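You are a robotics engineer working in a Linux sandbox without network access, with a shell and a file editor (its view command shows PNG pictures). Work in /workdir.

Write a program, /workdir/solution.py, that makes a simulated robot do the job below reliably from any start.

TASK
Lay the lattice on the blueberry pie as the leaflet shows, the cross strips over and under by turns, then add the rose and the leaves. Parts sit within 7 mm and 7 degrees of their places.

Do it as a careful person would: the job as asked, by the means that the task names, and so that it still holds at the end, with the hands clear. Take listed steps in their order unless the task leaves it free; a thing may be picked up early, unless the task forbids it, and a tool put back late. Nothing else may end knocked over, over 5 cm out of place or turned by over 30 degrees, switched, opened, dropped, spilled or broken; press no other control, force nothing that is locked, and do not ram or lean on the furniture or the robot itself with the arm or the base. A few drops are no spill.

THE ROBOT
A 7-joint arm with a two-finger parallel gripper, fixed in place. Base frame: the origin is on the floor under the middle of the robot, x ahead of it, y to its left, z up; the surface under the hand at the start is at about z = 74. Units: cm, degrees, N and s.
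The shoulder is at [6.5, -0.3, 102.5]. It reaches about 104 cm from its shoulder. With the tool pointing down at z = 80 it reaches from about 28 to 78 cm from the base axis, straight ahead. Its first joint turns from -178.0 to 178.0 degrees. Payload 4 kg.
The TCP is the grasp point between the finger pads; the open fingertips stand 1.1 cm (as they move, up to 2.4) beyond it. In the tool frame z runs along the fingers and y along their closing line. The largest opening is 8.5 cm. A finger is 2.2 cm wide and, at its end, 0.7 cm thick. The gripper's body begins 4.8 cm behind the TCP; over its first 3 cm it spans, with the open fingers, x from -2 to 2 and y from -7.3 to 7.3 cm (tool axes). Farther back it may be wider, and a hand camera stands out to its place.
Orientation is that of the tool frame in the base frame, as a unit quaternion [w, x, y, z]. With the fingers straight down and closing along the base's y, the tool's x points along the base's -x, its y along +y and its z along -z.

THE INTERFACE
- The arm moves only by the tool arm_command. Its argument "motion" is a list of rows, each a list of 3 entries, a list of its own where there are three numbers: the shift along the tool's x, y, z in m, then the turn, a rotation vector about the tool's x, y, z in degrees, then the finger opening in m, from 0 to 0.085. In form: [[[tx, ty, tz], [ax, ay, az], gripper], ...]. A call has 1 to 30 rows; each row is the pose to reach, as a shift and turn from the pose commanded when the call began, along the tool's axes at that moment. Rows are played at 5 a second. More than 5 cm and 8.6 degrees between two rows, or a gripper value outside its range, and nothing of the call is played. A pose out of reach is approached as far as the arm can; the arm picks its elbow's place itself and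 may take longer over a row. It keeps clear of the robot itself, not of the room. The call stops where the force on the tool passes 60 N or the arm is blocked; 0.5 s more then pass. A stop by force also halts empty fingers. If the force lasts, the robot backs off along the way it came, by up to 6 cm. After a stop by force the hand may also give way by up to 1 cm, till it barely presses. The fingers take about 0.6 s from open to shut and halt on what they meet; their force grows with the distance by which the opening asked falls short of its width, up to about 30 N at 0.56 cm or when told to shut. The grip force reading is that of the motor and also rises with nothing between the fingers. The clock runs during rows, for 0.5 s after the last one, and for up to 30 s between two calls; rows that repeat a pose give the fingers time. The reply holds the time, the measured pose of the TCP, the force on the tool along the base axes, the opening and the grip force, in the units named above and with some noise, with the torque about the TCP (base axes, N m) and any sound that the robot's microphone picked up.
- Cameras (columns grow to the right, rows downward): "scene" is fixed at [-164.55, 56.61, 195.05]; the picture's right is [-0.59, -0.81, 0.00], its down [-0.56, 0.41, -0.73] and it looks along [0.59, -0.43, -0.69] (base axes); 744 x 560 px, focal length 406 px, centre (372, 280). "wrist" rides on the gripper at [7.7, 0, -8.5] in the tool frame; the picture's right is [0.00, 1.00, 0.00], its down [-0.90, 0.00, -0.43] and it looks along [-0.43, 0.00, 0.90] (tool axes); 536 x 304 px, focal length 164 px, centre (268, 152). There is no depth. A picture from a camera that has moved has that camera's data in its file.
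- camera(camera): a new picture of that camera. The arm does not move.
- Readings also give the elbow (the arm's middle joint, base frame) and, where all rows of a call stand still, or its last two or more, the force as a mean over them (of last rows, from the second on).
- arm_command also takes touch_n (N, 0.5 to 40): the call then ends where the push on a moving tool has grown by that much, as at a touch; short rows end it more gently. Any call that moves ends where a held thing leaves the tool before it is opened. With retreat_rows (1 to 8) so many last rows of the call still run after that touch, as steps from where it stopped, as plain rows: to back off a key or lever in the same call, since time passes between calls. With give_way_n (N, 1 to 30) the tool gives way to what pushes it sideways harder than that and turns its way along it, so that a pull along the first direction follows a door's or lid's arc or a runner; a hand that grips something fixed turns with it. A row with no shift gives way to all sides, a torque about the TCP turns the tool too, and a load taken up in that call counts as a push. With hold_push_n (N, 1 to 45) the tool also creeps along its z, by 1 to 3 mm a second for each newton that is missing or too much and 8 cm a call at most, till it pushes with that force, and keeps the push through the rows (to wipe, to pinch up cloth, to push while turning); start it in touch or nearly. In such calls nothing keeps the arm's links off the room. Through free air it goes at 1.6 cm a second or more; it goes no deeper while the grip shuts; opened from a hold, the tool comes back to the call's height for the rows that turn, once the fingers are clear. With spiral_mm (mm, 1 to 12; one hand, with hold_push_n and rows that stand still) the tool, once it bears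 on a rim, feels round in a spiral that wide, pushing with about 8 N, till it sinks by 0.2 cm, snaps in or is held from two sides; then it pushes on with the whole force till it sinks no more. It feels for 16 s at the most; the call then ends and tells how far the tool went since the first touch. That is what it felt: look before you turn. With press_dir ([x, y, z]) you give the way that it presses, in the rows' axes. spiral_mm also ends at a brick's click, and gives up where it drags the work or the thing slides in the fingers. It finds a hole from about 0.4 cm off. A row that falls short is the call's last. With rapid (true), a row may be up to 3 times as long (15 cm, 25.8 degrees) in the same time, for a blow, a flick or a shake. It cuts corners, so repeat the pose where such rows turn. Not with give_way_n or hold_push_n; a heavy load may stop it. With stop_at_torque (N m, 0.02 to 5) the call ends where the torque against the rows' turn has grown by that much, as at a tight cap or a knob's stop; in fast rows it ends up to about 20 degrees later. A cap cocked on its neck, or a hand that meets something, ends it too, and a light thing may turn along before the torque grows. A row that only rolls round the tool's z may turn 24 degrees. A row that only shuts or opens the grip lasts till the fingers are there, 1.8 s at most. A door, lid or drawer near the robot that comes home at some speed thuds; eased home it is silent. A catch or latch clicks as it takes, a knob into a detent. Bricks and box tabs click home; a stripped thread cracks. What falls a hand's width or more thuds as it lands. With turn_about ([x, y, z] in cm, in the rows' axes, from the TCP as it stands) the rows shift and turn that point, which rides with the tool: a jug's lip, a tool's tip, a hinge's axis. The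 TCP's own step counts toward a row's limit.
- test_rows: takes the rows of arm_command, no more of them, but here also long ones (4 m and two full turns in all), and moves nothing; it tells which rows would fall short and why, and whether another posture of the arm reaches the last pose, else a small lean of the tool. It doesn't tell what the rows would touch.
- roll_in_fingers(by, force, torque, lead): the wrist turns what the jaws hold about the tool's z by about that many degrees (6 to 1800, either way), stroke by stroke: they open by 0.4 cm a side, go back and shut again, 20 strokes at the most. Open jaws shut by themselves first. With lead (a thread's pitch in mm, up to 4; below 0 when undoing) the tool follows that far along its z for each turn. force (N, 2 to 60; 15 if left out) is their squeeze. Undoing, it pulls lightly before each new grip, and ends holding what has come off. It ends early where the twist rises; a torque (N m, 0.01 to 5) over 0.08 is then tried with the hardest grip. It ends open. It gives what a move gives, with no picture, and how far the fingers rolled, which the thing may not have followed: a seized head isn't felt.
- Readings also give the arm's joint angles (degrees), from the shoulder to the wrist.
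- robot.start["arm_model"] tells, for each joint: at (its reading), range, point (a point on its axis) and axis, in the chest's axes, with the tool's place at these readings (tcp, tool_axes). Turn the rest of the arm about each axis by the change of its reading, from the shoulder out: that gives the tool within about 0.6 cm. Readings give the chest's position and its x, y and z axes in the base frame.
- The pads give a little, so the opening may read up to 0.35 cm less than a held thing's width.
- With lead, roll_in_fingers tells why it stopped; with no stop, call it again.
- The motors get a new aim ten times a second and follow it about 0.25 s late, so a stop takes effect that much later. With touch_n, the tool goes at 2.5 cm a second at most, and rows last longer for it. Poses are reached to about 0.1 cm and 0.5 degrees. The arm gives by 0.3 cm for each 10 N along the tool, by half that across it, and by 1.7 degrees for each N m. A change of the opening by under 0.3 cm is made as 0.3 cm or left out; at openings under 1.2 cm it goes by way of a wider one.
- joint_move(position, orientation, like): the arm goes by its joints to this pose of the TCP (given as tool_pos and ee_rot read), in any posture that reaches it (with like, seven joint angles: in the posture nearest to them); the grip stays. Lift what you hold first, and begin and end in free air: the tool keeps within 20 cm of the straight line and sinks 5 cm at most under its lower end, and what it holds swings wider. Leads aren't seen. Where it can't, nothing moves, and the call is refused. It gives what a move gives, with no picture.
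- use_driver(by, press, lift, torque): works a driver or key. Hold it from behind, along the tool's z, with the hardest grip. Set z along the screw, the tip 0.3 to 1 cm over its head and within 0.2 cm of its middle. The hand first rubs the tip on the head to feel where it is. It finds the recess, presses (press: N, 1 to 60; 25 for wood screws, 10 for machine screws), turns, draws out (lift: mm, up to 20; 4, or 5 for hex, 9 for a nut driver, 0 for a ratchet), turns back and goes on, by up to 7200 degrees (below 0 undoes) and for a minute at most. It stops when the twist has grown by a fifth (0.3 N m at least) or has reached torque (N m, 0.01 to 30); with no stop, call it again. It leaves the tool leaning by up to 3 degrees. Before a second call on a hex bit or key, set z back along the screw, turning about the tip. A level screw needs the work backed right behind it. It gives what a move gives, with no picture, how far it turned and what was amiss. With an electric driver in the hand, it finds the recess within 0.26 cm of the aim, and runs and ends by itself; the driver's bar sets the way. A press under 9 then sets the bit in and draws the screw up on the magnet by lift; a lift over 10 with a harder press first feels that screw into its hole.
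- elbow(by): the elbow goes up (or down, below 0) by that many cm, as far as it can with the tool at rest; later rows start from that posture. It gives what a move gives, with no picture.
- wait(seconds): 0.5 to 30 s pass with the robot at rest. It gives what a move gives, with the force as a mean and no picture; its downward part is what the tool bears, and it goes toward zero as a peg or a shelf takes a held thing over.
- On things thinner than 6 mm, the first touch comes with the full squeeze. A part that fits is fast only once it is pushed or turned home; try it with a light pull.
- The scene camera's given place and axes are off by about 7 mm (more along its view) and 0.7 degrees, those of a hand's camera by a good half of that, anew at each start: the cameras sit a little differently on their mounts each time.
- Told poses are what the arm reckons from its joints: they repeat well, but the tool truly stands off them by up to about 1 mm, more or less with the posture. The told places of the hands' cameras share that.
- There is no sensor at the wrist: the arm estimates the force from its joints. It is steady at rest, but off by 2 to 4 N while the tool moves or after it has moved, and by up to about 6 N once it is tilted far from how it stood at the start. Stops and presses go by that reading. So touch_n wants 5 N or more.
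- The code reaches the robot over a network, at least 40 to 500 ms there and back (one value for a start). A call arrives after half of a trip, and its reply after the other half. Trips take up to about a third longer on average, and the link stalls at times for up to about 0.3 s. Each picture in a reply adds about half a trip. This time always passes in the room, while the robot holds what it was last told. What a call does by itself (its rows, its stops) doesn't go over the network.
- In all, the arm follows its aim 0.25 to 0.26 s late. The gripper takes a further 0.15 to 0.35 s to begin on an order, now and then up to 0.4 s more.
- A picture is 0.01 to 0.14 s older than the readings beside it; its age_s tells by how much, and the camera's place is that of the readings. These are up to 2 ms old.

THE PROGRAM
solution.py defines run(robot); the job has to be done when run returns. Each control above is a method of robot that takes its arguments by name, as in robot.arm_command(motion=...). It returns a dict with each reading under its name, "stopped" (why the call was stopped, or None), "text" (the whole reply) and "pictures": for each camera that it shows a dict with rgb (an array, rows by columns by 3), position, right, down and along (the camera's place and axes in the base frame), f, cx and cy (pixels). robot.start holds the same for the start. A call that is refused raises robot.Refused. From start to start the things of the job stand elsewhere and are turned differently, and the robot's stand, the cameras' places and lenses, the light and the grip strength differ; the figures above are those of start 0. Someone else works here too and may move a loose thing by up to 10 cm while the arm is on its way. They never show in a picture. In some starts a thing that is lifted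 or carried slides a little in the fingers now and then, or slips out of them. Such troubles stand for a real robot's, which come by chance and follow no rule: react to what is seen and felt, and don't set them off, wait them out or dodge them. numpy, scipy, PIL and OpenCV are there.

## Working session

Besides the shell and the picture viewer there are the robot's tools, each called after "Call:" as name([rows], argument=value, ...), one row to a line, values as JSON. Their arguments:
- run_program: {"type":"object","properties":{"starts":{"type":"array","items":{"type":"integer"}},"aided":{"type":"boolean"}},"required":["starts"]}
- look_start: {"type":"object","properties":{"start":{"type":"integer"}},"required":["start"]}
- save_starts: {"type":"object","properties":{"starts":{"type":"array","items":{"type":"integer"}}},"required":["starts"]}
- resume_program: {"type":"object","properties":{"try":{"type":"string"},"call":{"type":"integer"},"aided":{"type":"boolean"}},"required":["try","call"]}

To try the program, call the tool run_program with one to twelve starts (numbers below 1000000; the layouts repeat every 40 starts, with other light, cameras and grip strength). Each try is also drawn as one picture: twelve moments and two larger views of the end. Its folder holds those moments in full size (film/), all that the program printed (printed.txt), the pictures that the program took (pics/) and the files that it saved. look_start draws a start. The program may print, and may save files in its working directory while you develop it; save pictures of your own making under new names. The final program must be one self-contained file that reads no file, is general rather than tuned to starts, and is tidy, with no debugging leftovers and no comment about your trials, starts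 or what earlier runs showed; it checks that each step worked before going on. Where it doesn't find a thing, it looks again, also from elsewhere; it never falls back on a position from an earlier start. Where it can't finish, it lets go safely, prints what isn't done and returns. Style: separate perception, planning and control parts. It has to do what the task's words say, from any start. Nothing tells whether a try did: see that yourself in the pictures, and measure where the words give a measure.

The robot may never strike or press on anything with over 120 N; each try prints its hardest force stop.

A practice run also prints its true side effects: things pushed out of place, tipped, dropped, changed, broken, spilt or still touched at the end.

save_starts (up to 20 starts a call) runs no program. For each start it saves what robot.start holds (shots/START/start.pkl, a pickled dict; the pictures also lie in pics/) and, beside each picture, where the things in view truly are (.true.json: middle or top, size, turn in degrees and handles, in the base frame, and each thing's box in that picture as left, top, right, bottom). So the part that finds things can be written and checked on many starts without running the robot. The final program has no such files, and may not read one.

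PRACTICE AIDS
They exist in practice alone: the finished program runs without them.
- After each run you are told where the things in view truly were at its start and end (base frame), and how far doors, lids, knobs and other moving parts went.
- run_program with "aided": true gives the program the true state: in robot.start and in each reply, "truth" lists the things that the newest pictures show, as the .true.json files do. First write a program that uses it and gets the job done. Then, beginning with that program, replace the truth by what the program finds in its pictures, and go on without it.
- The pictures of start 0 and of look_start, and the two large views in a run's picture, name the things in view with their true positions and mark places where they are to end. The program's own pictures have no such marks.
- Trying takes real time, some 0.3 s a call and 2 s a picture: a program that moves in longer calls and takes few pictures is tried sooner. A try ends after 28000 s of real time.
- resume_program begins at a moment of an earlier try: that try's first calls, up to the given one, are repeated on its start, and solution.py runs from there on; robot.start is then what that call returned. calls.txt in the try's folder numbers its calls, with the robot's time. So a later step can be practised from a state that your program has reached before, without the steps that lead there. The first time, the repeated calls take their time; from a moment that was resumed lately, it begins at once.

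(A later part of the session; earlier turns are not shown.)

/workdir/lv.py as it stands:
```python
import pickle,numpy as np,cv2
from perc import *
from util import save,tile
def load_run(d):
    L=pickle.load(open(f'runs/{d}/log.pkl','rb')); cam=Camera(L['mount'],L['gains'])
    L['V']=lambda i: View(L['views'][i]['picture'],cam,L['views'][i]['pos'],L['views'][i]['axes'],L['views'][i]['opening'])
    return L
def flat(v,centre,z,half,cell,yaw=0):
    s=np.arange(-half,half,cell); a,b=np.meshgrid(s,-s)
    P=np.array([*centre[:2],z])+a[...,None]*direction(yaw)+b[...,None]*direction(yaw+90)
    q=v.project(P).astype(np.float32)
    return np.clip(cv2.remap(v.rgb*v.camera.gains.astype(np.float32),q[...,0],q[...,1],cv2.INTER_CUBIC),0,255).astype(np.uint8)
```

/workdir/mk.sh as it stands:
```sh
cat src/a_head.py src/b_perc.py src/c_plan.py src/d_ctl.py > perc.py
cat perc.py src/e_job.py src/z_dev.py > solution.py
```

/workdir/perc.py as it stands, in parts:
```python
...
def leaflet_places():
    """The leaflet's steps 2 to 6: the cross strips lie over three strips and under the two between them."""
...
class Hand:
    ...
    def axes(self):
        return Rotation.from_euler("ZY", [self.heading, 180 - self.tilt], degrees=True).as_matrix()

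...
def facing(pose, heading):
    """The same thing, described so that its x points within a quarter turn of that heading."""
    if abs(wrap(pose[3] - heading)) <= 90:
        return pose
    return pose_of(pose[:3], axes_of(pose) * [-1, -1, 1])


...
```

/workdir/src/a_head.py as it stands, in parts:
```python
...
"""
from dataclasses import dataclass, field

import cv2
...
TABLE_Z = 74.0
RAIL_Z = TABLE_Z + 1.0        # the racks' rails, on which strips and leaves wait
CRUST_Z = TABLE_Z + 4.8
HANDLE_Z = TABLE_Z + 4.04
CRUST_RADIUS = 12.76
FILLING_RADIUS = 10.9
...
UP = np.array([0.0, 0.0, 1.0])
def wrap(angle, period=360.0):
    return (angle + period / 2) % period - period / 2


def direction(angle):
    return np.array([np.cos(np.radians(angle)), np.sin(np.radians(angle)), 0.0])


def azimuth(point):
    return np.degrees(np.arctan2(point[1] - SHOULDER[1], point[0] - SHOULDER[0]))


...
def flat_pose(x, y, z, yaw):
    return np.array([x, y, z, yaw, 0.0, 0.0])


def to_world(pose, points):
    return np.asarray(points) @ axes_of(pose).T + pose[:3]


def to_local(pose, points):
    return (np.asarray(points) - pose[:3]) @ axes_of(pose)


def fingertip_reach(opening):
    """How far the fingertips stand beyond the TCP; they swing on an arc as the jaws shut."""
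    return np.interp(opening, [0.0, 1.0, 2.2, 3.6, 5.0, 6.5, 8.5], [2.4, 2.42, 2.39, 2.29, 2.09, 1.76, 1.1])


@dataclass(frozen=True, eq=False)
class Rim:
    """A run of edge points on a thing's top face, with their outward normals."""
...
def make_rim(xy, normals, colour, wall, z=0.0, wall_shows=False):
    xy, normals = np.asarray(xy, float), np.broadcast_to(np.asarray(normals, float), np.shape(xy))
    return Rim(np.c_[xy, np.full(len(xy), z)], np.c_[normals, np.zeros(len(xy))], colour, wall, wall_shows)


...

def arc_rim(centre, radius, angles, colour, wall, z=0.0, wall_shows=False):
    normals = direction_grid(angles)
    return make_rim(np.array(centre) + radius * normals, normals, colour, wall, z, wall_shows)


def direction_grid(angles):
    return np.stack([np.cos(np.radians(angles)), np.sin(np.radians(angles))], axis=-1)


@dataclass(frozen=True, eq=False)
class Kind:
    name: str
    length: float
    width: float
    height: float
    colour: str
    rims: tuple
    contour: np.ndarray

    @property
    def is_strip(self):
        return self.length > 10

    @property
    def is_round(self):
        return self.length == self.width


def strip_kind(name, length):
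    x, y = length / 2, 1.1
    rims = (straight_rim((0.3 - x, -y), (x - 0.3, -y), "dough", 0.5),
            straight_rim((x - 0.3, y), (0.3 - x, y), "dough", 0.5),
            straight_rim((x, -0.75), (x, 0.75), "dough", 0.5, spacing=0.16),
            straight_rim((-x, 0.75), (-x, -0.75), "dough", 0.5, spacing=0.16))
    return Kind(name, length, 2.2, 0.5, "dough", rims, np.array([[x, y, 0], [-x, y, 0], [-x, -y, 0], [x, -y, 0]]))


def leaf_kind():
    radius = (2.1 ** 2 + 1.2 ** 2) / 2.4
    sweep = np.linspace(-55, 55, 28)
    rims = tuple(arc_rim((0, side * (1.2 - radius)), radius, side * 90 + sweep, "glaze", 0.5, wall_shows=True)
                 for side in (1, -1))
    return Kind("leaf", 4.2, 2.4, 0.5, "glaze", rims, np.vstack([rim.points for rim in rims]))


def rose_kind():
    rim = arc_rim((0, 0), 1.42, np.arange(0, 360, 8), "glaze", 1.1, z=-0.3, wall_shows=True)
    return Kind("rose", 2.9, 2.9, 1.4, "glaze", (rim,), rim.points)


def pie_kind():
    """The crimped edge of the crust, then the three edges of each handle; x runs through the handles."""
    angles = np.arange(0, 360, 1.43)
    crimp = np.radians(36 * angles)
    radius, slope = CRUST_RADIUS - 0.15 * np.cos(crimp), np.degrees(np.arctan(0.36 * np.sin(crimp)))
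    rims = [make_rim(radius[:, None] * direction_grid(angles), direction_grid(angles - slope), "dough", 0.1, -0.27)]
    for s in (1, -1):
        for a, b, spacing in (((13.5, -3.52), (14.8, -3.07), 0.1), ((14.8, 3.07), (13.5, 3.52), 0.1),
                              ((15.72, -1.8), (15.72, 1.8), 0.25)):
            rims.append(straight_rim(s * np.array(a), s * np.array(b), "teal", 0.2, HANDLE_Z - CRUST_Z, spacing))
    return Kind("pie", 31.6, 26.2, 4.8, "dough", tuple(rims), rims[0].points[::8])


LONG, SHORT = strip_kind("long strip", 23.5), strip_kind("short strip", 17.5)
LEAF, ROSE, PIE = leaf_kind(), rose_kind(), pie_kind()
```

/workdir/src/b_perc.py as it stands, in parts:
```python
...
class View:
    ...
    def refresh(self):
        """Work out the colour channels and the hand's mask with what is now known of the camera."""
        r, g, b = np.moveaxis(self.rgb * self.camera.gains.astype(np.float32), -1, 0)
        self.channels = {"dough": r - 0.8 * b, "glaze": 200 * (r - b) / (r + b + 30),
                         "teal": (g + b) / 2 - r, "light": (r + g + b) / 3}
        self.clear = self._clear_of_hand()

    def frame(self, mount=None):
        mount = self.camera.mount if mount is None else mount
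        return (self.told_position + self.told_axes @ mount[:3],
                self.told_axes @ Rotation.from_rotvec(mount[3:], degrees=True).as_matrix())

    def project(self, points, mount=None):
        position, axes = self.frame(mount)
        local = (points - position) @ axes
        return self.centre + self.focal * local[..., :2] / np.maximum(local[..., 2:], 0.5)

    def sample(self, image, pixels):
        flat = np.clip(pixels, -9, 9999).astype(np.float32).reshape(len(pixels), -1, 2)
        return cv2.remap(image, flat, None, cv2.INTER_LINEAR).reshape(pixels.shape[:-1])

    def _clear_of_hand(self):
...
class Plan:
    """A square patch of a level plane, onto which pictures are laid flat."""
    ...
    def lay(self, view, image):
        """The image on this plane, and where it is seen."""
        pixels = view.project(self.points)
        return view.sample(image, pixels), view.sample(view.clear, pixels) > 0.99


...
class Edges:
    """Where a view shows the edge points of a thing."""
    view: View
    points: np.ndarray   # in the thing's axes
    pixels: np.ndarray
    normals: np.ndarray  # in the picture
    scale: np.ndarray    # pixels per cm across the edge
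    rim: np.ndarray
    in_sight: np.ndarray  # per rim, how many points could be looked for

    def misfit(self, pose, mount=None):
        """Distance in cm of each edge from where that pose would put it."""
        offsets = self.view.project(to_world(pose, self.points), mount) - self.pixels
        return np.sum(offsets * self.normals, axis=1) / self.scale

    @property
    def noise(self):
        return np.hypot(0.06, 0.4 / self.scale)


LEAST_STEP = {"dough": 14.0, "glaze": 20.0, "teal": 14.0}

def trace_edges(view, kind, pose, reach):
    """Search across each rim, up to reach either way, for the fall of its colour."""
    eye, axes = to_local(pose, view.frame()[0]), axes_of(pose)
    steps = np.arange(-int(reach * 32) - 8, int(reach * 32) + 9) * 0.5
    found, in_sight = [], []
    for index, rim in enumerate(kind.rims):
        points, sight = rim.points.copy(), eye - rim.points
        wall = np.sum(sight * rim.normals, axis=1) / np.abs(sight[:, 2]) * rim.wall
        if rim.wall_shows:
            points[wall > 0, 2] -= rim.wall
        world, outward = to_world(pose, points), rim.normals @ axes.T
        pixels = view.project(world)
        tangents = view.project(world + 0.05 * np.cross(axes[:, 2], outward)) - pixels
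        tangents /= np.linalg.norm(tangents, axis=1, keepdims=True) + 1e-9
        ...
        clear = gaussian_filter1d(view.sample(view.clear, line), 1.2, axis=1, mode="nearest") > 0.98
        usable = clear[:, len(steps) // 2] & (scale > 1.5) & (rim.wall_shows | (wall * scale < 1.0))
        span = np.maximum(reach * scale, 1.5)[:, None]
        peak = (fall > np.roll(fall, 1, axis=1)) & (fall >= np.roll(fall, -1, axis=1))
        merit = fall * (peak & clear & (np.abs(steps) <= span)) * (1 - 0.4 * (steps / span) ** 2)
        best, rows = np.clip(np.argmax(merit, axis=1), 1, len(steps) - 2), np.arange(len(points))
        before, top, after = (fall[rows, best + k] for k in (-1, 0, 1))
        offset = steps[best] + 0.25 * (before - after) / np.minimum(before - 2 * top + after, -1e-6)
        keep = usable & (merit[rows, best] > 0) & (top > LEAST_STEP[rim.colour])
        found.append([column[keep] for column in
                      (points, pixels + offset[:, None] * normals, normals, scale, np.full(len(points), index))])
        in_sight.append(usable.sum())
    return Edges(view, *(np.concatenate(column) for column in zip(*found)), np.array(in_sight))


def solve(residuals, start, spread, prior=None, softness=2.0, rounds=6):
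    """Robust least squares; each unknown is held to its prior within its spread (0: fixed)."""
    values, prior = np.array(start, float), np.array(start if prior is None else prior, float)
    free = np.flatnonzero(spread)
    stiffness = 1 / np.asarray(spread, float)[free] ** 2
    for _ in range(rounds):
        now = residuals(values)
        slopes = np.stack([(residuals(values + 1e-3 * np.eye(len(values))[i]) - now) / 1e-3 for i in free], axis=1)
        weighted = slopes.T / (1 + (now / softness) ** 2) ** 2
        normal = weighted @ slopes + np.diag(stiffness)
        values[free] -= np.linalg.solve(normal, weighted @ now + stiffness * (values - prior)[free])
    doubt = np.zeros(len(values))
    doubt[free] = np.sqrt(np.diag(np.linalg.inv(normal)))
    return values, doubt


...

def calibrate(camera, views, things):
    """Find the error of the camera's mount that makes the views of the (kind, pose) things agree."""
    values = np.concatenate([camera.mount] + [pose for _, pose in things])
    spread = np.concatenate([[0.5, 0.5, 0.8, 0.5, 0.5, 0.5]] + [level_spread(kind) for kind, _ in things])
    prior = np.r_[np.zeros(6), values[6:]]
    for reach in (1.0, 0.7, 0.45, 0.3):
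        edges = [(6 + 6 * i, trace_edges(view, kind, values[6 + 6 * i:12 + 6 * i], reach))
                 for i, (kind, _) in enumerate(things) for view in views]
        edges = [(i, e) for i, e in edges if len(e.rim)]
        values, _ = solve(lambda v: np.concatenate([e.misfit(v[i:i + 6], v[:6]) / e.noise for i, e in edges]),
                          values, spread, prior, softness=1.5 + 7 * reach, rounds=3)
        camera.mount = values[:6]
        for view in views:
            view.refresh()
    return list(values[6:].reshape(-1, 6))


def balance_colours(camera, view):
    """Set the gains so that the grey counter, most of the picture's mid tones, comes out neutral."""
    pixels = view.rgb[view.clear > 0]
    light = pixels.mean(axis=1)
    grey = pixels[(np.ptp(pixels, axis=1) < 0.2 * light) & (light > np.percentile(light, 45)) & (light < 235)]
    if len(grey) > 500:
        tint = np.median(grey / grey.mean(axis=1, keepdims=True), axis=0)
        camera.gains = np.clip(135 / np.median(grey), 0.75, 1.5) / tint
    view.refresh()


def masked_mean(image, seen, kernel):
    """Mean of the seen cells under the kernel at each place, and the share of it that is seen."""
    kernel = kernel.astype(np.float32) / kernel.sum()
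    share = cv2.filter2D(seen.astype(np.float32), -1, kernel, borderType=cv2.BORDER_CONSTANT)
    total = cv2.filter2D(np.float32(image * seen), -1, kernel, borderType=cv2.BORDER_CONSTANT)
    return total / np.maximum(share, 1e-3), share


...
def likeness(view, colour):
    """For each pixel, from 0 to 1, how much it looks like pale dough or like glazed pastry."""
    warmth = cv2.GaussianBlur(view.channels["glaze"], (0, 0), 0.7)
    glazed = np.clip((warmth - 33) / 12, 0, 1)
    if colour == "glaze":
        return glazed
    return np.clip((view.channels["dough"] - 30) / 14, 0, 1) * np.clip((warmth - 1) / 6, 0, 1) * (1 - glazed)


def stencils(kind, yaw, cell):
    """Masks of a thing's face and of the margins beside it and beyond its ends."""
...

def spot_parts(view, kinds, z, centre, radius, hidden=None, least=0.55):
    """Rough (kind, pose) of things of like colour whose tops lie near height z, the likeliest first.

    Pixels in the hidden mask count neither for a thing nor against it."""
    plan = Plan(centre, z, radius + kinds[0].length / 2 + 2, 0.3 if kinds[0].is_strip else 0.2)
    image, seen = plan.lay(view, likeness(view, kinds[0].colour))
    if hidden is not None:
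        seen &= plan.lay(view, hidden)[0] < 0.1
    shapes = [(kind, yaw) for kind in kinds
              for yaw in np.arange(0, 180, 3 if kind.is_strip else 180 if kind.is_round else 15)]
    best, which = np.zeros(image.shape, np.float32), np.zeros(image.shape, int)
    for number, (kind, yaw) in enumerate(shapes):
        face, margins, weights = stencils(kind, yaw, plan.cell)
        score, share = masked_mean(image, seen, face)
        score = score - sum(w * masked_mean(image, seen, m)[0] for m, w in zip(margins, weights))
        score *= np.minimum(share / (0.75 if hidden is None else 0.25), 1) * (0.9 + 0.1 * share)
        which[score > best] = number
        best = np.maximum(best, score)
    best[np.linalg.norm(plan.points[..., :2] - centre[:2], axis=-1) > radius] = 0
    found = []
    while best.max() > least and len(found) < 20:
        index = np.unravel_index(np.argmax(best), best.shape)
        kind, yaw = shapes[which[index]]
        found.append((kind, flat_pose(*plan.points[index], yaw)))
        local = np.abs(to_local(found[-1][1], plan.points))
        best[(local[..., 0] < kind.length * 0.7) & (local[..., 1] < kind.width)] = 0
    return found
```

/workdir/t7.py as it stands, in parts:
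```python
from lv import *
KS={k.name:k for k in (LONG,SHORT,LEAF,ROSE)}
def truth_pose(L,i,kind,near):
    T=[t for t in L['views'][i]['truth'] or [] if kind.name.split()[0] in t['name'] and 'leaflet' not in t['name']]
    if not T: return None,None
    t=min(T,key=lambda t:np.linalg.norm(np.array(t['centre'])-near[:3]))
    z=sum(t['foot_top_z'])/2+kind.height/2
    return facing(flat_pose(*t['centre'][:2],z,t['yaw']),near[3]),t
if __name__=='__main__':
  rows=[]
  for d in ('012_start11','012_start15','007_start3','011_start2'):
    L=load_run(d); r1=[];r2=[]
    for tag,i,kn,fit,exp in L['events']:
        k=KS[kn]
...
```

```bash
cd /workdir && cp -r src src_old && python3 - <<'E'
import re
a=open('src/a_head.py').read()
a=a.replace('''from dataclasses import dataclass, field
''','''import copy
from dataclasses import dataclass, field
''')
a=a.replace('''RAIL_Z = TABLE_Z + 1.0        # the racks' rails, on which strips and leaves wait
''','''PLATE_Z = TABLE_Z + 0.3       # the racks' base plates
RAIL_Z = TABLE_Z + 1.0        # their rails, on which strips and leaves wait
''')
a=a.replace('''def azimuth(point):''','''def direction_grid(angles):
    return np.stack([np.cos(np.radians(angles)), np.sin(np.radians(angles))], axis=-1)


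def distance(a, b):
    """Level distance between two points or poses."""
    return np.hypot(a[0] - b[0], a[1] - b[1])


def azimuth(point):''')
a=a.replace('''def direction_grid(angles):
    return np.stack([np.cos(np.radians(angles)), np.sin(np.radians(angles))], axis=-1)


@dataclass(frozen=True, eq=False)
class Kind:''','''@dataclass(frozen=True, eq=False)
class Kind:''')
a=a.replace('''@dataclass(frozen=True, eq=False)
class Rim:''','''def hand_boxes(opening):
    """Corners of the boxes that enclose the fingers, their links and the palm, in the tool's axes."""
    tip, half = fingertip_reach(opening), opening / 2
    boxes = [(1.1, half, half + 1.0, tip - 1.5, tip),
             (1.3, half, half + 1.6, tip - 4.6, tip - 1.3),
             (1.7, half, half + 2.4, tip - 6.0, tip - 3.8),
             (1.2, half, half + 3.9, tip - 6.5, tip - 4.0),
             (2.0, max(half - 0.5, 0.9), 7.5, -6.5, tip - 5.8),
             (2.0, 0.0, 3.0, -7.0, -5.1)]
    return np.array([[[a, side * b, c] for a in (-x, x) for b in (y0, y1) for c in (z0, z1)]
                     for x, y0, y1, z0, z1 in boxes for side in (1, -1)])


@dataclass(frozen=True, eq=False)
class Rim:''')
a=a.replace('''    height: float
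    colour: str
    rims: tuple''','''    height: float
    colour: str
    rims: tuple''')
a=a.replace('''return Kind("rose", 2.9, 2.9, 1.4,''','''return Kind("rose", 3.0, 3.0, 1.4,''')
a=a.rstrip()+'''


@dataclass(eq=False)
class Thing:
    kind: Kind
    pose: np.ndarray

    def blocks(self, margin):
        """Convex sets of points that together enclose the thing's pastry, grown by the margin."""
        if self.kind is PIE:
            ring = [radius * direction(angle) for angle in range(0, 361, 10)
                    for radius in (FILLING_RADIUS - margin, CRUST_RADIUS + margin)]
            return [to_world(self.pose, ring[k:k + 4]) for k in range(0, 72, 2)]
        outline = self.kind.contour * [1 + 2 * margin / self.kind.length, 1 + 2 * margin / self.kind.width, 0]
        return [to_world(self.pose, np.vstack([outline, outline - self.kind.height * UP]))]

    def top_under(self, points, margin):
        """Height of the thing's top below each point, and 0 beside it."""
        x, y, z = to_local(self.pose, np.c_[points[:, :2], np.full(len(points), self.pose[2])]).T
        over = (np.abs(x) < self.kind.length / 2 + margin) & (np.abs(y) < self.kind.width / 2 + margin)
        if self.kind is PIE:
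            return np.select([np.hypot(x, y) < self.kind.width / 2 + margin, over & (np.abs(y) < 4)],
                             [CRUST_Z, HANDLE_Z])
        return over * (self.pose[2] - z)


'''
open('src/a_head.py','w').write(a)

b=open('src/b_perc.py').read()
b=b.replace('''        self.channels = {"dough": r - 0.8 * b, "glaze": 200 * (r - b) / (r + b + 30),
                         "teal": (g + b) / 2 - r, "light": (r + g + b) / 3}
        self.clear = self._clear_of_hand()
''','''        self.channels = {"dough": r - 0.8 * b, "glaze": r - 1.25 * b, "teal": (g + b) / 2 - r,
                         "warmth": 200 * (r - b) / (r + b + 30), "light": (r + g + b) / 3}
        self.clear = np.pad(np.ones(np.subtract(r.shape, 4), np.float32), 2)
        self._blank((hand_boxes(self.opening + 0.1) + [0, 0, 0.1]) @ self.tool_axes.T + self.tool_position)

    def _blank(self, blocks):
        for block in blocks:
            pixels = np.round(np.clip(self.project(block), -9999, 9999)).astype(np.int32)
            cv2.fillConvexPoly(self.clear, cv2.convexHull(pixels), 0)

    def without(self, things):
        """This view with known things blanked out, so that they cannot be taken for the one sought."""
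        view = copy.copy(self)
        view.clear = self.clear.copy()
        view._blank([block for thing in things for block in thing.blocks(0.2)])
        return view
''')
b=re.sub(r'\n    def _clear_of_hand.*?return clear.astype\(np.float32\)\n','',b,flags=re.S)
b=b.replace('''LEAST_STEP = {"dough": 14.0, "glaze": 20.0, "teal": 14.0}''','''LEAST_STEP = 14.0  # the weakest fall of colour that counts as an edge''')
b=b.replace('LEAST_STEP[rim.colour]','LEAST_STEP')
b=b.replace('''    """Robust least squares; each unknown is held to its prior within its spread (0: fixed)."""
    values, prior = np.array(start, float), np.array(start if prior is None else prior, float)
''','''    """Robust least squares; each unknown is held to its prior within its spread (0: fixed)."""
    values = np.array(start, float)
''').replace('def solve(residuals, start, spread, prior=None, softness=2.0, rounds=6):','def solve(residuals, start, spread, prior, softness, rounds):')
b=b.replace('''    doubt = np.zeros(len(values))
    doubt[free] = np.sqrt(np.diag(np.linalg.inv(normal)))
    return values, doubt
''','''    return values
''').replace('values, _ = solve(lambda v','values = solve(lambda v').replace('''                          values, spread, prior, softness=1.5''','''                       values, spread, prior, softness=1.5''')
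i,j=b.index('@dataclass\nclass Fit'),b.index('def calibrate')
b=b[:i]+'''@dataclass(eq=False)
class Fit(Thing):
    agreeing: int  # edge points that bear the pose out
    in_sight: int  # edge points that could be looked for

    @property
    def support(self):
        return self.agreeing / max(self.in_sight, 12)


def level_spread(kind):
    """How far a thing that lies level at a known height may be from the guess, in its own axes."""
    return np.array([3.0, 3.0, 0, 0 if kind.is_round else 15.0, 0, 0])


def loose_spread(kind):
    """The same for a part that may lie at any height and slope."""
    return level_spread(kind) + [0, 0, 2.0, 0, 8.0 if kind.is_strip else 0, 0]


def held_spread(kind):
    """The same for a part between the pads, where it can slide and sag but not move across."""
    return np.array([1.5, 0.03, 0.5, 0, 0, 0]) + np.array([0, 0, 0, 0.5, 4.0, 0]) * kind.is_strip


def fit_pose(views, kind, guess, spread):
    """Bring the outline of a thing onto its edges in the views, beginning at a guess."""
    along, across = direction(guess[3]), direction(guess[3] + 90)

    def changed(by):
        return guess + np.r_[by[0] * along + by[1] * across + by[2] * UP, by[3:]]

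    change = np.zeros(6)
    for reach in (0.9, 0.5, 0.3):
        edges = [trace_edges(view, kind, changed(change), reach) for view in views]
        change = solve(lambda by: np.concatenate([e.misfit(changed(by)) / e.noise for e in edges]),
                       change, spread, np.zeros(6), softness=1.5 + 7 * reach, rounds=5)
    pose = changed(change)
    return Fit(kind, pose, sum(np.sum(np.abs(e.misfit(pose)) < 2.2 * e.noise) for e in edges),
               sum(e.in_sight for e in edges))


def end_overrun(view, kind, pose, end):
    """How far a strip's end (+1 or -1) lies beyond where the pose puts it; NaN where it isn't seen.

    Even on other dough the end shows, as the first sharp change of brightness on the way outward."""
    steps = np.arange(-4.5, 3.5, 0.04)
    lanes = np.broadcast_arrays(end * (kind.length / 2 + steps[:, None]), np.linspace(-0.8, 0.8, 11), 0.0)
    pixels = view.project(to_world(pose, np.stack(lanes, axis=-1)))
    light = np.log(view.sample(view.channels["light"], pixels) + 10).mean(axis=1)
    slope = np.abs(gaussian_filter1d(light, 2.0, order=1, mode="nearest")) / 0.04
    seen = np.logical_and.accumulate(view.sample(view.clear, pixels).min(axis=1) > 0.99)
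    peaks = np.flatnonzero((slope[:-3] > 0.38) & (slope[:-3] >= np.max([slope[1:-2], slope[2:-1]], axis=0)) & seen[3:])
    return steps[peaks[0]] if len(peaks) and peaks[0] > 5 else np.nan


def midrib_turn(view, pose):
    """The turn that brings a leaf's pose onto its dark midrib; 0 where that is too faint."""
    turns, along, across = np.arange(-12, 12.1, 0.5), np.linspace(-1.55, 1.55, 32), np.arange(-0.45, 0.46, 0.03)
    lines = (along[:, None] * direction_grid(turns)[:, None, None]
             + across[:, None, None] * direction_grid(turns + 90)[:, None, None])
    pixels = view.project(to_world(pose, np.pad(lines, [(0, 0)] * 3 + [(0, 1)])))
    light = view.sample(view.channels["light"], pixels).mean(axis=-1)
    darkness = (light[:, :-12] + light[:, 12:] - 2 * light[:, 6:-6]).max(axis=1)
    return turns[np.argmax(gaussian_filter1d(darkness, 2))] if darkness.max() > 12 else 0.0


def measure(views, kind, guesses, spread, others):
    """The best fit of a part among other things, sharpened by its ends or its midrib in the first view."""
    rivals = [thing for thing in others if thing.kind.colour == kind.colour]
    masked = [view.without(rivals) for view in views]
    fit = max((fit_pose(masked, kind, guess, spread) for guess in guesses), key=lambda f: f.agreeing * f.support)
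    if kind is LEAF:
        fit.pose[3] += midrib_turn(views[0], fit.pose)
    elif kind.is_strip:
        side = np.sign(to_local(fit.pose, views[0].frame()[0])[0])
        near, far = (end_overrun(views[0], kind, fit.pose, end) for end in (side, -side))
        if near + far > 4.5:
            fit.agreeing = 0  # a longer strip than the one sought
        shift = (near - far) / 2 if abs(near + far) < 0.5 else -far if np.isnan(near) else near
        fit.pose[:3] = to_world(fit.pose, [side * np.nan_to_num(shift), 0, 0])
    return fit


'''+b[j:]
b=b.replace('''    rim: np.ndarray
    in_sight: np.ndarray  # per rim, how many points could be looked for
''','''    in_sight: int        # how many points could be looked for
''')
b=b.replace('''    found, in_sight = [], []
    for index, rim in enumerate(kind.rims):''','''    found, in_sight = [], 0
    for rim in kind.rims:''')
b=b.replace('''        found.append([column[keep] for column in
                      (points, pixels + offset[:, None] * normals, normals, scale, np.full(len(points), index))])
        in_sight.append(usable.sum())
    return Edges(view, *(np.concatenate(column) for column in zip(*found)), np.array(in_sight))''','''        found.append([column[keep] for column in (points, pixels + offset[:, None] * normals, normals, scale)])
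        in_sight += usable.sum()
    return Edges(view, *(np.concatenate(column) for column in zip(*found)), in_sight)''')
i,j=b.index('def calibrate'),b.index('def balance_colours')
b=b[:i]+'''def calibrate(camera, views, things):
    """Find the error of the camera's mount, and the things' poses, that make the views agree."""
    values = np.concatenate([camera.mount] + [thing.pose for thing in things])
    spread = np.concatenate([[0.5, 0.5, 0.8, 0.5, 0.5, 0.5]] + [level_spread(thing.kind) for thing in things])
    prior = np.r_[np.zeros(6), values[6:]]
    slots = [slice(6 + 6 * i, 12 + 6 * i) for i in range(len(things))]
    for reach in (1.0, 0.7, 0.45, 0.3):
        edges = [(slot, trace_edges(view, thing.kind, values[slot], reach))
                 for slot, thing in zip(slots, things) for view in views]
        values = solve(lambda v: np.concatenate([e.misfit(v[slot], v[:6]) / e.noise for slot, e in edges]),
                       values, spread, prior, softness=1.5 + 7 * reach, rounds=3)
        camera.mount = values[:6]
        for view in views:
            view.refresh()
    for slot, thing in zip(slots, things):
        thing.pose = values[slot]


'''+b[j:]
b=b.replace('cv2.GaussianBlur(view.channels["glaze"]','cv2.GaussianBlur(view.channels["warmth"]')
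i=b.index('def spot_parts')
b=b[:i]+'''def spot_parts(view, kinds, z, centre, radius, least_seen=0.75):
    """Things of these kinds, all of one colour, whose tops lie near height z; the likeliest first."""
    plan = Plan(centre, z, radius + kinds[0].length / 2 + 2, 0.3 if kinds[0].is_strip else 0.2)
    image, seen = plan.lay(view, likeness(view, kinds[0].colour))
    shapes = [(kind, yaw) for kind in kinds
              for yaw in np.arange(0, 180, 3 if kind.is_strip else 180 if kind.is_round else 15)]
    best, which = np.zeros(image.shape, np.float32), np.zeros(image.shape, int)
    for number, (kind, yaw) in enumerate(shapes):
        face, margins, weights = stencils(kind, yaw, plan.cell)
        score, share = masked_mean(image, seen, face)
        score = score - sum(w * masked_mean(image, seen, m)[0] for m, w in zip(margins, weights))
        score *= np.minimum(share / least_seen, 1) * (0.9 + 0.1 * share)
        which[score > best] = number
        best = np.maximum(best, score)
    best[np.linalg.norm(plan.points[..., :2] - centre[:2], axis=-1) > radius] = 0
    found = []
    while best.max() > 0.5 and len(found) < 20:
        index = np.unravel_index(np.argmax(best), best.shape)
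        kind, yaw = shapes[which[index]]
        found.append(Thing(kind, flat_pose(*plan.points[index], yaw)))
        local = np.abs(to_local(found[-1].pose, plan.points))
        best[(local[..., 0] < kind.length * 0.7) & (local[..., 1] < kind.width)] = 0
    return found


'''
open('src/b_perc.py','w').write(b)
E
sh mk.sh; cat > t13.py <<'E'
from t7 import *
import glob,sys,re,time
def pie_of(d):
    return np.array([float(x) for x in re.search(r'pie \[(.*?)\]',open(f'{d}/log.txt').read()).group(1).split()])
if __name__=='__main__':
  R={}; P=leaflet_places()
  for d in sorted(glob.glob('runs/01[12]_*')):
    L=load_run(d[5:]); pie=pie_of(d); n=0; t0=time.time(); spoiled=False
    for tag,i,kn,fit,exp in L['events']:
        k=KS[kn]; ref=exp if exp is not None else fit
        others=[Thing(PIE,pie)]+[Thing(q.kind,q.pose(pie)) for q in P[:n]]
        if tag=='after': n+=1
        p,t=truth_pose(L,i,k,ref)
        v=L['V'](i); ref=facing(ref,np.degrees(np.arctan2(-v.tool_axes[0,1],v.tool_axes[1,1])))
        F=measure([v],k,[ref],held_spread(k) if tag in('lift','over') else level_spread(k),others)
        if p is None or np.linalg.norm(p[:3]-ref[:3])>3 : 
            if k is not ROSE or d.endswith('t9'):
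                print(d[5:],tag,i,kn,'GONE sup %.2f'%F.support,F.in_sight,to_local(ref,F.pose[:3]).round(2),F.pose[4].round(1), None if p is None else to_local(ref,p[:3]).round(1)); spoiled=True
                continue
            p=ref
        if np.linalg.norm(p[:3]-ref[:3])>.5 or (t and t['tilt']>2):
            print(d[5:],tag,i,kn,'off sup %.2f'%F.support,F.in_sight,to_local(ref,F.pose[:3]).round(2),F.pose[4].round(1),'true',to_local(ref,p[:3]).round(1),t['tilt']); spoiled=True; continue
        if spoiled and k.is_strip and tag in('over','after'): continue
        e=to_local(F.pose,p[:3]); R.setdefault((kn.split()[-1],tag),[]).append((*e,0 if k.is_round else wrap(p[3]-F.pose[3],180),F.pose[4],F.support,F.in_sight))
        if tag in('over','after') and not spoiled:
            G=fit_pose([v.without(others[1:]+[F])],PIE,pie,level_spread(PIE)); R.setdefault(('pie',tag),[]).append((*(G.pose-pie)[:5],G.support,G.in_sight))
  np.set_printoptions(suppress=True)
  for k,E in R.items():
    E=np.array(E); print(k,len(E),'mean',E.mean(0)[:5].round(2),'sd',E[:,:5].std(0).round(2),'max',abs(E[:,:5]).max(0).round(2),'sup',np.percentile(E[:,5],[0,10]).round(2),E[:,6].min())
E
time python3 t13.py
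```

```text
011_start1 lift 54 leaf GONE sup 0.33 43 [ 0.41 -0.13 -1.34] -0.1 [ 0.1 -0.  -7.8]
011_start1 over 55 leaf GONE sup 0.08 39 [-0.02  0.   -0.29] -0.1 [ 8.6  0.1 -2.5]
011_start1 after 56 leaf GONE sup 0.16 50 [0.78 0.43 0.  ] 0.0 [8.7 0.1 0. ]
012_start10 after 12 short strip off sup 0.90 20 [-2.48  0.01  0.  ] 0.0 true [-2.5 -0.1  0. ] 0
012_start10 over 23 long strip GONE sup 0.00 60 [ 4.06 -0.   -0.  ] 0.2 [ 2.5 -4.5 -2.5]
012_start10 after 24 long strip GONE sup 0.00 62 [ 4.22 -0.    0.  ] 0.0 [-0.1 -4.4  0. ]
012_start10 over 27 long strip off sup 1.00 91 [-0.08 -0.04 -2.18] -1.0 true [-0.1 -0.1 -2. ] 7
012_start10 after 28 long strip off sup 1.00 57 [-2.78  0.15  0.  ] 0.0 true [-2.7  0.2  0.4] 7
012_start10 over 31 short strip off sup 1.00 60 [-0.21 -0.01 -2.3 ] -4.2 true [-0.2 -0.  -2.4] 0
012_start10 after 32 short strip off sup 0.42 8 [-2.54 -0.06  0.  ] 0.0 true [-2.6  0.   0. ] 0
012_start10 after 36 short strip off sup 0.25 6 [0.02 0.08 0.  ] 0.0 true [-0.1  0.2  0.2] 7
012_start10 after 44 long strip off sup 0.95 38 [ 0.   -0.09  0.  ] 0.0 true [-0.  -0.1  0.3] 4
012_start10 lift 50 leaf GONE sup 0.31 51 [-0.38  0.04 -1.24] 0.0 [-0.1 -0.1 -7.9]
012_start10 over 51 leaf GONE sup 0.12 33 [-0.86  0.02  0.05] 0.1 [18.4 11.3 -7.7]
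012_start10 after 52 leaf GONE sup 0.09 56 [ 0.08 -0.75  0.  ] 0.0 [-33.4  13.2  -5.3]
012_start10 after 56 leaf off sup 1.00 56 [ 0.11 -0.07  0.  ] 0.0 true [-0.1 -0.1  0.3] 4
012_start10 after 72 leaf off sup 1.00 56 [ 0.27 -0.3   0.  ] 0.0 true [-0.  -0.3  0.4] 4
012_start12 over 23 long strip GONE sup 0.12 75 [ 4.1  -0.04 -0.2 ] 1.3 [-3.6 -1.2 -2.3]
012_start12 after 24 long strip GONE sup 0.03 60 [ 4.13 -0.26  0.  ] 0.0 [ 0.1 -4.3 -0.5]
012_start12 after 40 long strip off sup 0.94 36 [-0.16 -0.25  0.  ] 0.0 true [-0.2 -0.4  0.7] 4
012_start12 after 44 long strip off sup 0.86 36 [-0.12 -0.18  0.  ] 0.0 true [-0.1 -0.1  0.4] 3
012_start12 after 52 leaf off sup 1.00 56 [0.32 0.15 0.  ] 0.0 true [0.  0.2 0.5] 3
012_start12 after 56 leaf off sup 1.00 56 [0.  0.1 0. ] 0.0 true [-0.   0.2  0.4] 3
012_start12 after 60 leaf off sup 1.00 56 [-0.08  0.36  0.  ] 0.0 true [-0.1  0.4  0.2] 3
012_start12 after 64 leaf off sup 1.00 56 [0.12 0.05 0.  ] 0.0 true [0.1 0.2 0.6] 3
012_start12 after 68 leaf off sup 1.00 56 [0.56 0.2  0.  ] 0.0 true [-0.1  0.2  0.9] 3
012_start12 after 72 leaf off sup 0.77 56 [ 0.58 -0.62  0.  ] 0.0 true [ 0.4 -0.6  0.1] 3
012_start13 over 35 short strip off sup 0.90 68 [-0.12 -0.01 -1.87] -9.0 true [-0.  -0.  -2.7] 0
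012_start13 after 36 short strip off sup 0.17 8 [-2.47 -0.18  0.  ] 0.0 true [-2.5 -0.1  0. ] 0
012_start14 after 16 short strip off sup 0.91 23 [-2.46  0.16  0.  ] 0.0 true [-2.5  0.1  0. ] 0
012_start14 over 23 long strip GONE sup 0.02 64 [ 3.98  0.03 -0.06] -2.7 [ 2.4 -4.4 -2.5]
012_start14 after 24 long strip GONE sup 0.03 67 [ 4.22 -0.11  0.  ] 0.0 [-0.  -4.4 -0.5]
012_start14 after 36 short strip off sup 0.67 9 [ 0.08 -0.08  0.  ] 0.0 true [ 0.1 -0.1  0.2] 3
012_start14 after 40 long strip off sup 0.91 34 [-2.46 -0.02  0.  ] 0.0 true [-2.5 -0.   0. ] 0
012_start14 over 43 long strip off sup 0.96 51 [-0.1  -0.03 -2.37] -3.4 true [-0.1 -0.  -2.5] 0
012_start14 after 44 long strip off sup 0.86 37 [-2.54  0.07  0.  ] 0.0 true [-2.5  0.1  0. ] 0
012_start9 lift 46 rose GONE sup 0.24 37 [ 0.2  -0.    0.28] -0.0 [-0.1 -0.  -8.4]
012_start9 over 47 rose GONE sup 0.08 36 [0.49 0.01 0.09] 0.0 None
012_start9 after 48 rose GONE sup 0.24 45 [-0.21  0.04  0.  ] 0.0 None
('strip', 'hover') 110 mean [-0.04 -0.01  0.   -0.07  0.  ] sd [0.06 0.04 0.   0.39 0.  ] max [0.24 0.12 0.   0.84 0.  ] sup [0.98 1.  ] 146.0
('strip', 'lift') 110 mean [ 0.1  -0.01  0.46 -0.07 -1.17] sd [0.06 0.04 0.15 0.34 1.08] max [0.23 0.14 0.87 0.88 4.15] sup [0.91 0.94] 99.0
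('strip', 'over') 86 mean [ 0.09 -0.01  0.32 -0.04 -1.82] sd [0.08 0.03 0.17 0.39 0.82] max [0.38 0.12 0.86 0.82 4.43] sup [0.76 0.97] 39.0
('pie', 'over') 123 mean [ 0.02  0.02  0.   -0.01  0.  ] sd [0.05 0.04 0.   0.13 0.  ] max [0.14 0.14 0.   0.33 0.  ] sup [0.75 0.92] 51.0
('strip', 'after') 84 mean [-0.02 -0.01  0.   -0.09  0.  ] sd [0.06 0.06 0.   0.42 0.  ] max [0.21 0.2  0.   1.4  0.  ] sup [0.25 0.67] 3.0
('pie', 'after') 121 mean [ 0.    0.    0.   -0.01  0.  ] sd [0.02 0.02 0.   0.04 0.  ] max [0.07 0.06 0.   0.14 0.  ] sup [0.73 0.81] 124.0
('rose', 'hover') 11 mean [-0.11 -0.02  0.    0.    0.  ] sd [0.04 0.07 0.   0.   0.  ] max [0.18 0.16 0.   0.   0.  ] sup [0.96 0.98] 45.0
('rose', 'lift') 10 mean [ 0.06  0.   -0.35  0.    0.05] sd [0.14 0.05 0.22 0.   0.11] max [0.26 0.1  0.64 0.   0.2 ] sup [0.88 0.93] 32.0
('rose', 'over') 10 mean [-0.08 -0.01 -0.19  0.   -0.1 ] sd [0.15 0.05 0.24 0.   0.14] max [0.27 0.08 0.54 0.   0.35] sup [0.87 0.88] 31.0
('rose', 'after') 10 mean [-0.02  0.01  0.    0.    0.  ] sd [0.07 0.13 0.   0.   0.  ] max [0.15 0.29 0.   0.   0.  ] sup [0.91 0.91] 45.0
('leaf', 'hover') 66 mean [-0.03 -0.01  0.    0.13  0.  ] sd [0.05 0.05 0.   1.04 0.  ] max [0.2  0.12 0.   2.42 0.  ] sup [1. 1.] 56.0
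('leaf', 'lift') 64 mean [-0.46 -0.    0.73 -0.11  0.02] sd [0.2  0.05 0.25 0.65 0.07] max [0.78 0.17 1.01 1.71 0.26] sup [0.75 0.84] 36.0
('leaf', 'over') 64 mean [-0.48 -0.01  0.78 -0.11  0.08] sd [0.19 0.05 0.13 0.67 0.14] max [0.83 0.12 1.   1.56 0.37] sup [0.91 0.96] 21.0
('leaf', 'after') 56 mean [-0.04 -0.    0.   -0.24  0.  ] sd [0.05 0.05 0.02 1.66 0.  ] max [0.17 0.11 0.1  6.64 0.  ] sup [0.84 0.91] 56.0
real	0m15.926s
user	0m14.519s
sys	0m1.014s
```

```bash
cd /workdir && cat > t14.py <<'E'
from t13 import *
R={}
for d in sorted(glob.glob('runs/01[12]_*')):
    L=load_run(d[5:])
    for tag,i,kn,fit,exp in L['events']:
        k=KS[kn]; ref=exp if exp is not None else fit
        if tag not in('hover','lift') and k.is_strip: continue
        p,t=truth_pose(L,i,k,ref)
        if p is None or np.linalg.norm(p[:3]-ref[:3])>.4 or t['tilt']>1: continue
        v=L['V'](i); p=facing(p,np.degrees(np.arctan2(-v.tool_axes[0,1],v.tool_axes[1,1])))
        if k is ROSE: p[3]=np.degrees(np.arctan2(-v.tool_axes[0,1],v.tool_axes[1,1]))
        e=trace_edges(v,k,p,.35); m=e.misfit(p); x=e.points[:,0]
        if k.is_strip: bins=[abs(x)<k.length/2-.1, x<-k.length/2+.1, x>k.length/2-.1]
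        else: bins=[(x>=a)&(x<b) for a,b in zip((-3,-1.6,-1.1,-.5,.5,1.1,1.6),(-1.6,-1.1,-.5,.5,1.1,1.6,3))]
        R.setdefault((kn.split()[-1],tag),[]).append([np.median(m[b]) if b.any() else np.nan for b in bins])
import warnings; warnings.simplefilter('ignore')
for k,E in R.items(): print(k,len(E),np.nanmean(E,0).round(3),np.nanstd(E,0).round(2))
E
python3 t14.py
```

```text
('strip', 'hover') 110 [ 0.011  0.002 -0.071] [0.01 0.05 0.07]
('strip', 'lift') 110 [ 0.051  0.014 -0.072] [0.02 0.05 0.07]
('rose', 'hover') 11 [   nan  0.102  0.041 -0.035 -0.076 -0.146    nan] [ nan 0.03 0.02 0.02 0.06 0.09  nan]
('rose', 'lift') 10 [   nan  0.11   0.057 -0.001 -0.102 -0.227    nan] [ nan 0.06 0.04 0.03 0.09 0.07  nan]
('rose', 'over') 10 [   nan  0.16   0.1    0.008 -0.094 -0.209    nan] [ nan 0.06 0.05 0.04 0.08 0.09  nan]
('rose', 'after') 4 [   nan  0.076  0.063  0.015 -0.059 -0.149    nan] [ nan 0.12 0.1  0.08 0.06 0.13  nan]
('leaf', 'hover') 66 [ 0.131  0.117  0.045 -0.004  0.021  0.085  0.102] [0.04 0.03 0.03 0.01 0.02 0.04 0.04]
('leaf', 'lift') 64 [0.123 0.123 0.086 0.069 0.086 0.096 0.044] [0.04 0.04 0.04 0.03 0.04 0.04 0.09]
('leaf', 'over') 64 [0.113 0.131 0.085 0.038 0.076 0.104 0.079] [0.04 0.03 0.04 0.04 0.05 0.05 0.05]
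('leaf', 'after') 55 [0.13  0.108 0.065 0.019 0.044 0.078 0.085] [0.05 0.04 0.03 0.03 0.05 0.06 0.06]
```

```bash
cd /workdir && python3 - <<'E'
a=open('src/a_head.py').read()
i,j=a.index('def arc_rim'),a.index('@dataclass(frozen=True, eq=False)\nclass Kind')
a=a[:i]+a[j:]
i,j=a.index('def leaf_kind'),a.index('def pie_kind')
a=a[:i]+'''def leaf_kind():
    x = np.linspace(-1.95, 1.95, 28)
    y, normals = 1.17 * (1 - (x / 2.1) ** 2), direction_grid(90 - np.degrees(np.arctan(2.34 * x / 2.1 ** 2)))
    rims = tuple(make_rim(np.c_[x, y] * side, normals * side, "glaze", 0.5, wall_shows=True) for side in (1, -1))
    return Kind("leaf", 4.2, 2.4, 0.5, "glaze", rims, np.vstack([rim.points for rim in rims]))


def rose_kind():
    normals = direction_grid(np.arange(0, 360, 8))
    rim = make_rim(1.45 * normals, normals, "glaze", 1.0, z=-0.1, wall_shows=True)
    return Kind("rose", 3.0, 3.0, 1.4, "glaze", (rim,), rim.points)


'''+a[j:]
a=a.replace("x, y = length / 2, 1.1\n","x, y = length / 2, 1.07\n")
open('src/a_head.py','w').write(a)

b=open('src/b_perc.py').read()
i,j=b.index('def loose_spread'),b.index('def fit_pose')
b=b[:i]+'''def loose_spread(kind):
    """The same for a part that may lie at any height and slope."""
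    return level_spread(kind) + [0, 0, 2.0, 0, 8.0 if kind.is_strip else 0, 0]


'''+b[j:]
b=b.replace('''def calibrate(camera''','''def find_in_hand(view, kind, expected, others):
    """Pose of a part that may have slid or sagged between the pads, or None where it is gone."""
    sliding = np.array([1.5, 0.03, 0, 0, 0, 0])
    sagging = sliding + [0, 0, 0.5, 0, 4.0 * kind.is_strip, 0]
    changes = ([[0, 0, 0, 0, pitch, 0] for pitch in (-14, -7, 7, 14)] if kind.is_strip
               else [np.r_[shift * direction(expected[3]), 0, 0, 0] for shift in (-0.9, 0.9)])
    fit = measure([view], kind, [expected], sagging, others)
    if fit.support < 0.7:
        fit = measure([view], kind, [expected] + [expected + change for change in changes], sagging, others)
    if fit.support < 0.55 or abs(fit.pose[2] - expected[2]) > 1.1:
        return None
    if abs(fit.pose[4] - expected[4]) > 4.5:
        return fit.pose
    pose = measure([view], kind, [np.r_[fit.pose[:2], expected[2:]]], sliding, others).pose
    return pose if distance(pose, expected) > 0.3 or abs(pose[3] - expected[3]) > 2.5 else expected


def calibrate(camera''')
open('src/b_perc.py','w').write(b)
E
sh mk.sh; python3 t14.py; cat > t15.py <<'E'
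from t13 import *
R={}; P=leaflet_places()
for d in sorted(glob.glob('runs/01[12]_*')):
    L=load_run(d[5:]); pie=pie_of(d); n=0
    for tag,i,kn,fit,exp in L['events']:
        k=KS[kn]; ref=exp if exp is not None else fit
        others=[Thing(PIE,pie)]+[Thing(q.kind,q.pose(pie)) for q in P[:n]]
        if tag=='after': n+=1
        p,t=truth_pose(L,i,k,ref); v=L['V'](i)
        if tag in('lift','over'):
            for sh in (0,.8,-1.3):
                ref2=ref.copy(); ref2[:3]=to_world(ref,[sh,0,0])
                q=find_in_hand(v,k,ref2,others)
                if p is None: p=ref
                gone=np.linalg.norm(p[:3]-ref[:3])>.6
                if (q is None)!=gone or (q is not None and (distance(q,p)>.33 or abs(q[4])>3)): print(d[5:],tag,i,kn,sh,'gone' if gone else 'held',None if q is None else (to_local(q,p[:3]).round(2),q[4].round(1)))
        elif p is not None and np.linalg.norm(p[:3]-ref[:3])<.4 and t['tilt']<2:
            F=measure([v],k,[ref],level_spread(k),others); p=facing(p,np.degrees(np.arctan2(-v.tool_axes[0,1],v.tool_axes[1,1])))
            o=LEAF if k is ROSE else ROSE if k is LEAF else LONG if k is SHORT else SHORT
            G=measure([v],o,[ref+[0,0,0,y,0,0] for y in ((0,45,90,135) if o is LEAF else (0,))],level_spread(o),others)
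            R.setdefault((kn,tag),[]).append((*to_local(p,F.pose[:3]),0 if k.is_round else wrap(p[3]-F.pose[3],180),G.support,F.support))
np.set_printoptions(suppress=True)
for k,E in R.items():
    E=np.array(E); print(k,len(E),'mean',E.mean(0)[:4].round(2),'sd',E[:,:4].std(0).round(2),'max',abs(E[:,:5]).max(0).round(2),'sup',np.percentile(E[:,5],[0,10]).round(2))
E
time python3 t15.py
```

```text
('strip', 'hover') 110 [-0.018  0.002 -0.071] [0.01 0.05 0.07]
('strip', 'lift') 110 [ 0.023  0.014 -0.072] [0.02 0.05 0.07]
('rose', 'hover') 11 [   nan  0.038  0.019 -0.007  0.026 -0.017    nan] [ nan 0.03 0.02 0.01 0.06 0.09  nan]
('rose', 'lift') 10 [   nan -0.014 -0.     0.038  0.062 -0.063    nan] [ nan 0.06 0.03 0.02 0.09 0.1   nan]
('rose', 'over') 10 [   nan  0.032  0.026 -0.044  0.083 -0.054    nan] [ nan 0.06 0.06 0.03 0.08 0.11  nan]
('rose', 'after') 4 [   nan  0.038  0.047  0.058  0.037 -0.048    nan] [ nan 0.11 0.1  0.08 0.06 0.15  nan]
('leaf', 'hover') 66 [ 0.067  0.038 -0.017 -0.04  -0.042  0.006  0.038] [0.04 0.03 0.03 0.01 0.02 0.04 0.04]
('leaf', 'lift') 64 [ 0.064  0.039  0.028  0.024  0.024  0.008 -0.02 ] [0.04 0.04 0.03 0.03 0.04 0.04 0.1 ]
('leaf', 'over') 64 [0.055 0.047 0.023 0.008 0.014 0.019 0.022] [0.04 0.03 0.04 0.05 0.04 0.05 0.05]
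('leaf', 'after') 55 [ 0.062  0.026  0.002 -0.016 -0.018 -0.006  0.02 ] [0.05 0.04 0.03 0.03 0.04 0.06 0.06]
011_start4 over 11 short strip 0.8 held (array([ 0.08,  0.04, -0.8 ]), np.float64(-10.2))
011_start4 over 11 short strip -1.3 held (array([ 0.1 ,  0.04, -0.85]), np.float64(-11.1))
012_start13 lift 50 leaf 0.8 held None
012_start13 over 55 leaf -1.3 held None
012_start15 over 11 short strip -1.3 held (array([ 0.09, -0.02, -0.07]), np.float64(-4.7))
012_start9 over 47 rose 0 held None
012_start9 over 47 rose 0.8 held None
012_start9 over 47 rose -1.3 held None
('long strip', 'hover') 66 mean [ 0.03  0.01  0.   -0.07] sd [0.07 0.04 0.   0.39] max [0.24 0.11 0.   0.84 0.  ] sup [0.98 0.99]
('long strip', 'after') 57 mean [ 0.02  0.01 -0.   -0.11] sd [0.06 0.05 0.02 0.4 ] max [0.21 0.13 0.15 0.83 1.  ] sup [0.95 0.98]
('short strip', 'hover') 44 mean [ 0.06  0.01  0.   -0.07] sd [0.05 0.04 0.   0.39] max [0.2  0.12 0.   0.82 0.74] sup [0.99 0.99]
('short strip', 'after') 38 mean [ 0.04  0.03  0.   -0.1 ] sd [0.19 0.19 0.   0.48] max [1.14 1.11 0.   1.45 0.53] sup [0.33 0.48]
('rose', 'hover') 11 mean [ 0.01  0.02 -0.    0.  ] sd [0.04 0.07 0.   0.  ] max [0.08 0.1  0.   0.   0.55] sup [0.98 1.  ]
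('rose', 'after') 4 mean [ 0.03 -0.03  0.    0.  ] sd [0.08 0.11 0.   0.  ] max [0.17 0.14 0.   0.   0.82] sup [0.82 0.87]
('leaf', 'hover') 66 mean [0.02 0.   0.   0.16] sd [0.05 0.05 0.   1.06] max [0.19 0.12 0.   2.28 0.58] sup [1. 1.]
('leaf', 'after') 55 mean [ 0.03  0.   -0.   -0.21] sd [0.05 0.05 0.01 1.34] max [0.16 0.11 0.1  4.01 0.6 ] sup [1. 1.]
real	0m37.405s
user	0m35.631s
sys	0m0.903s
```

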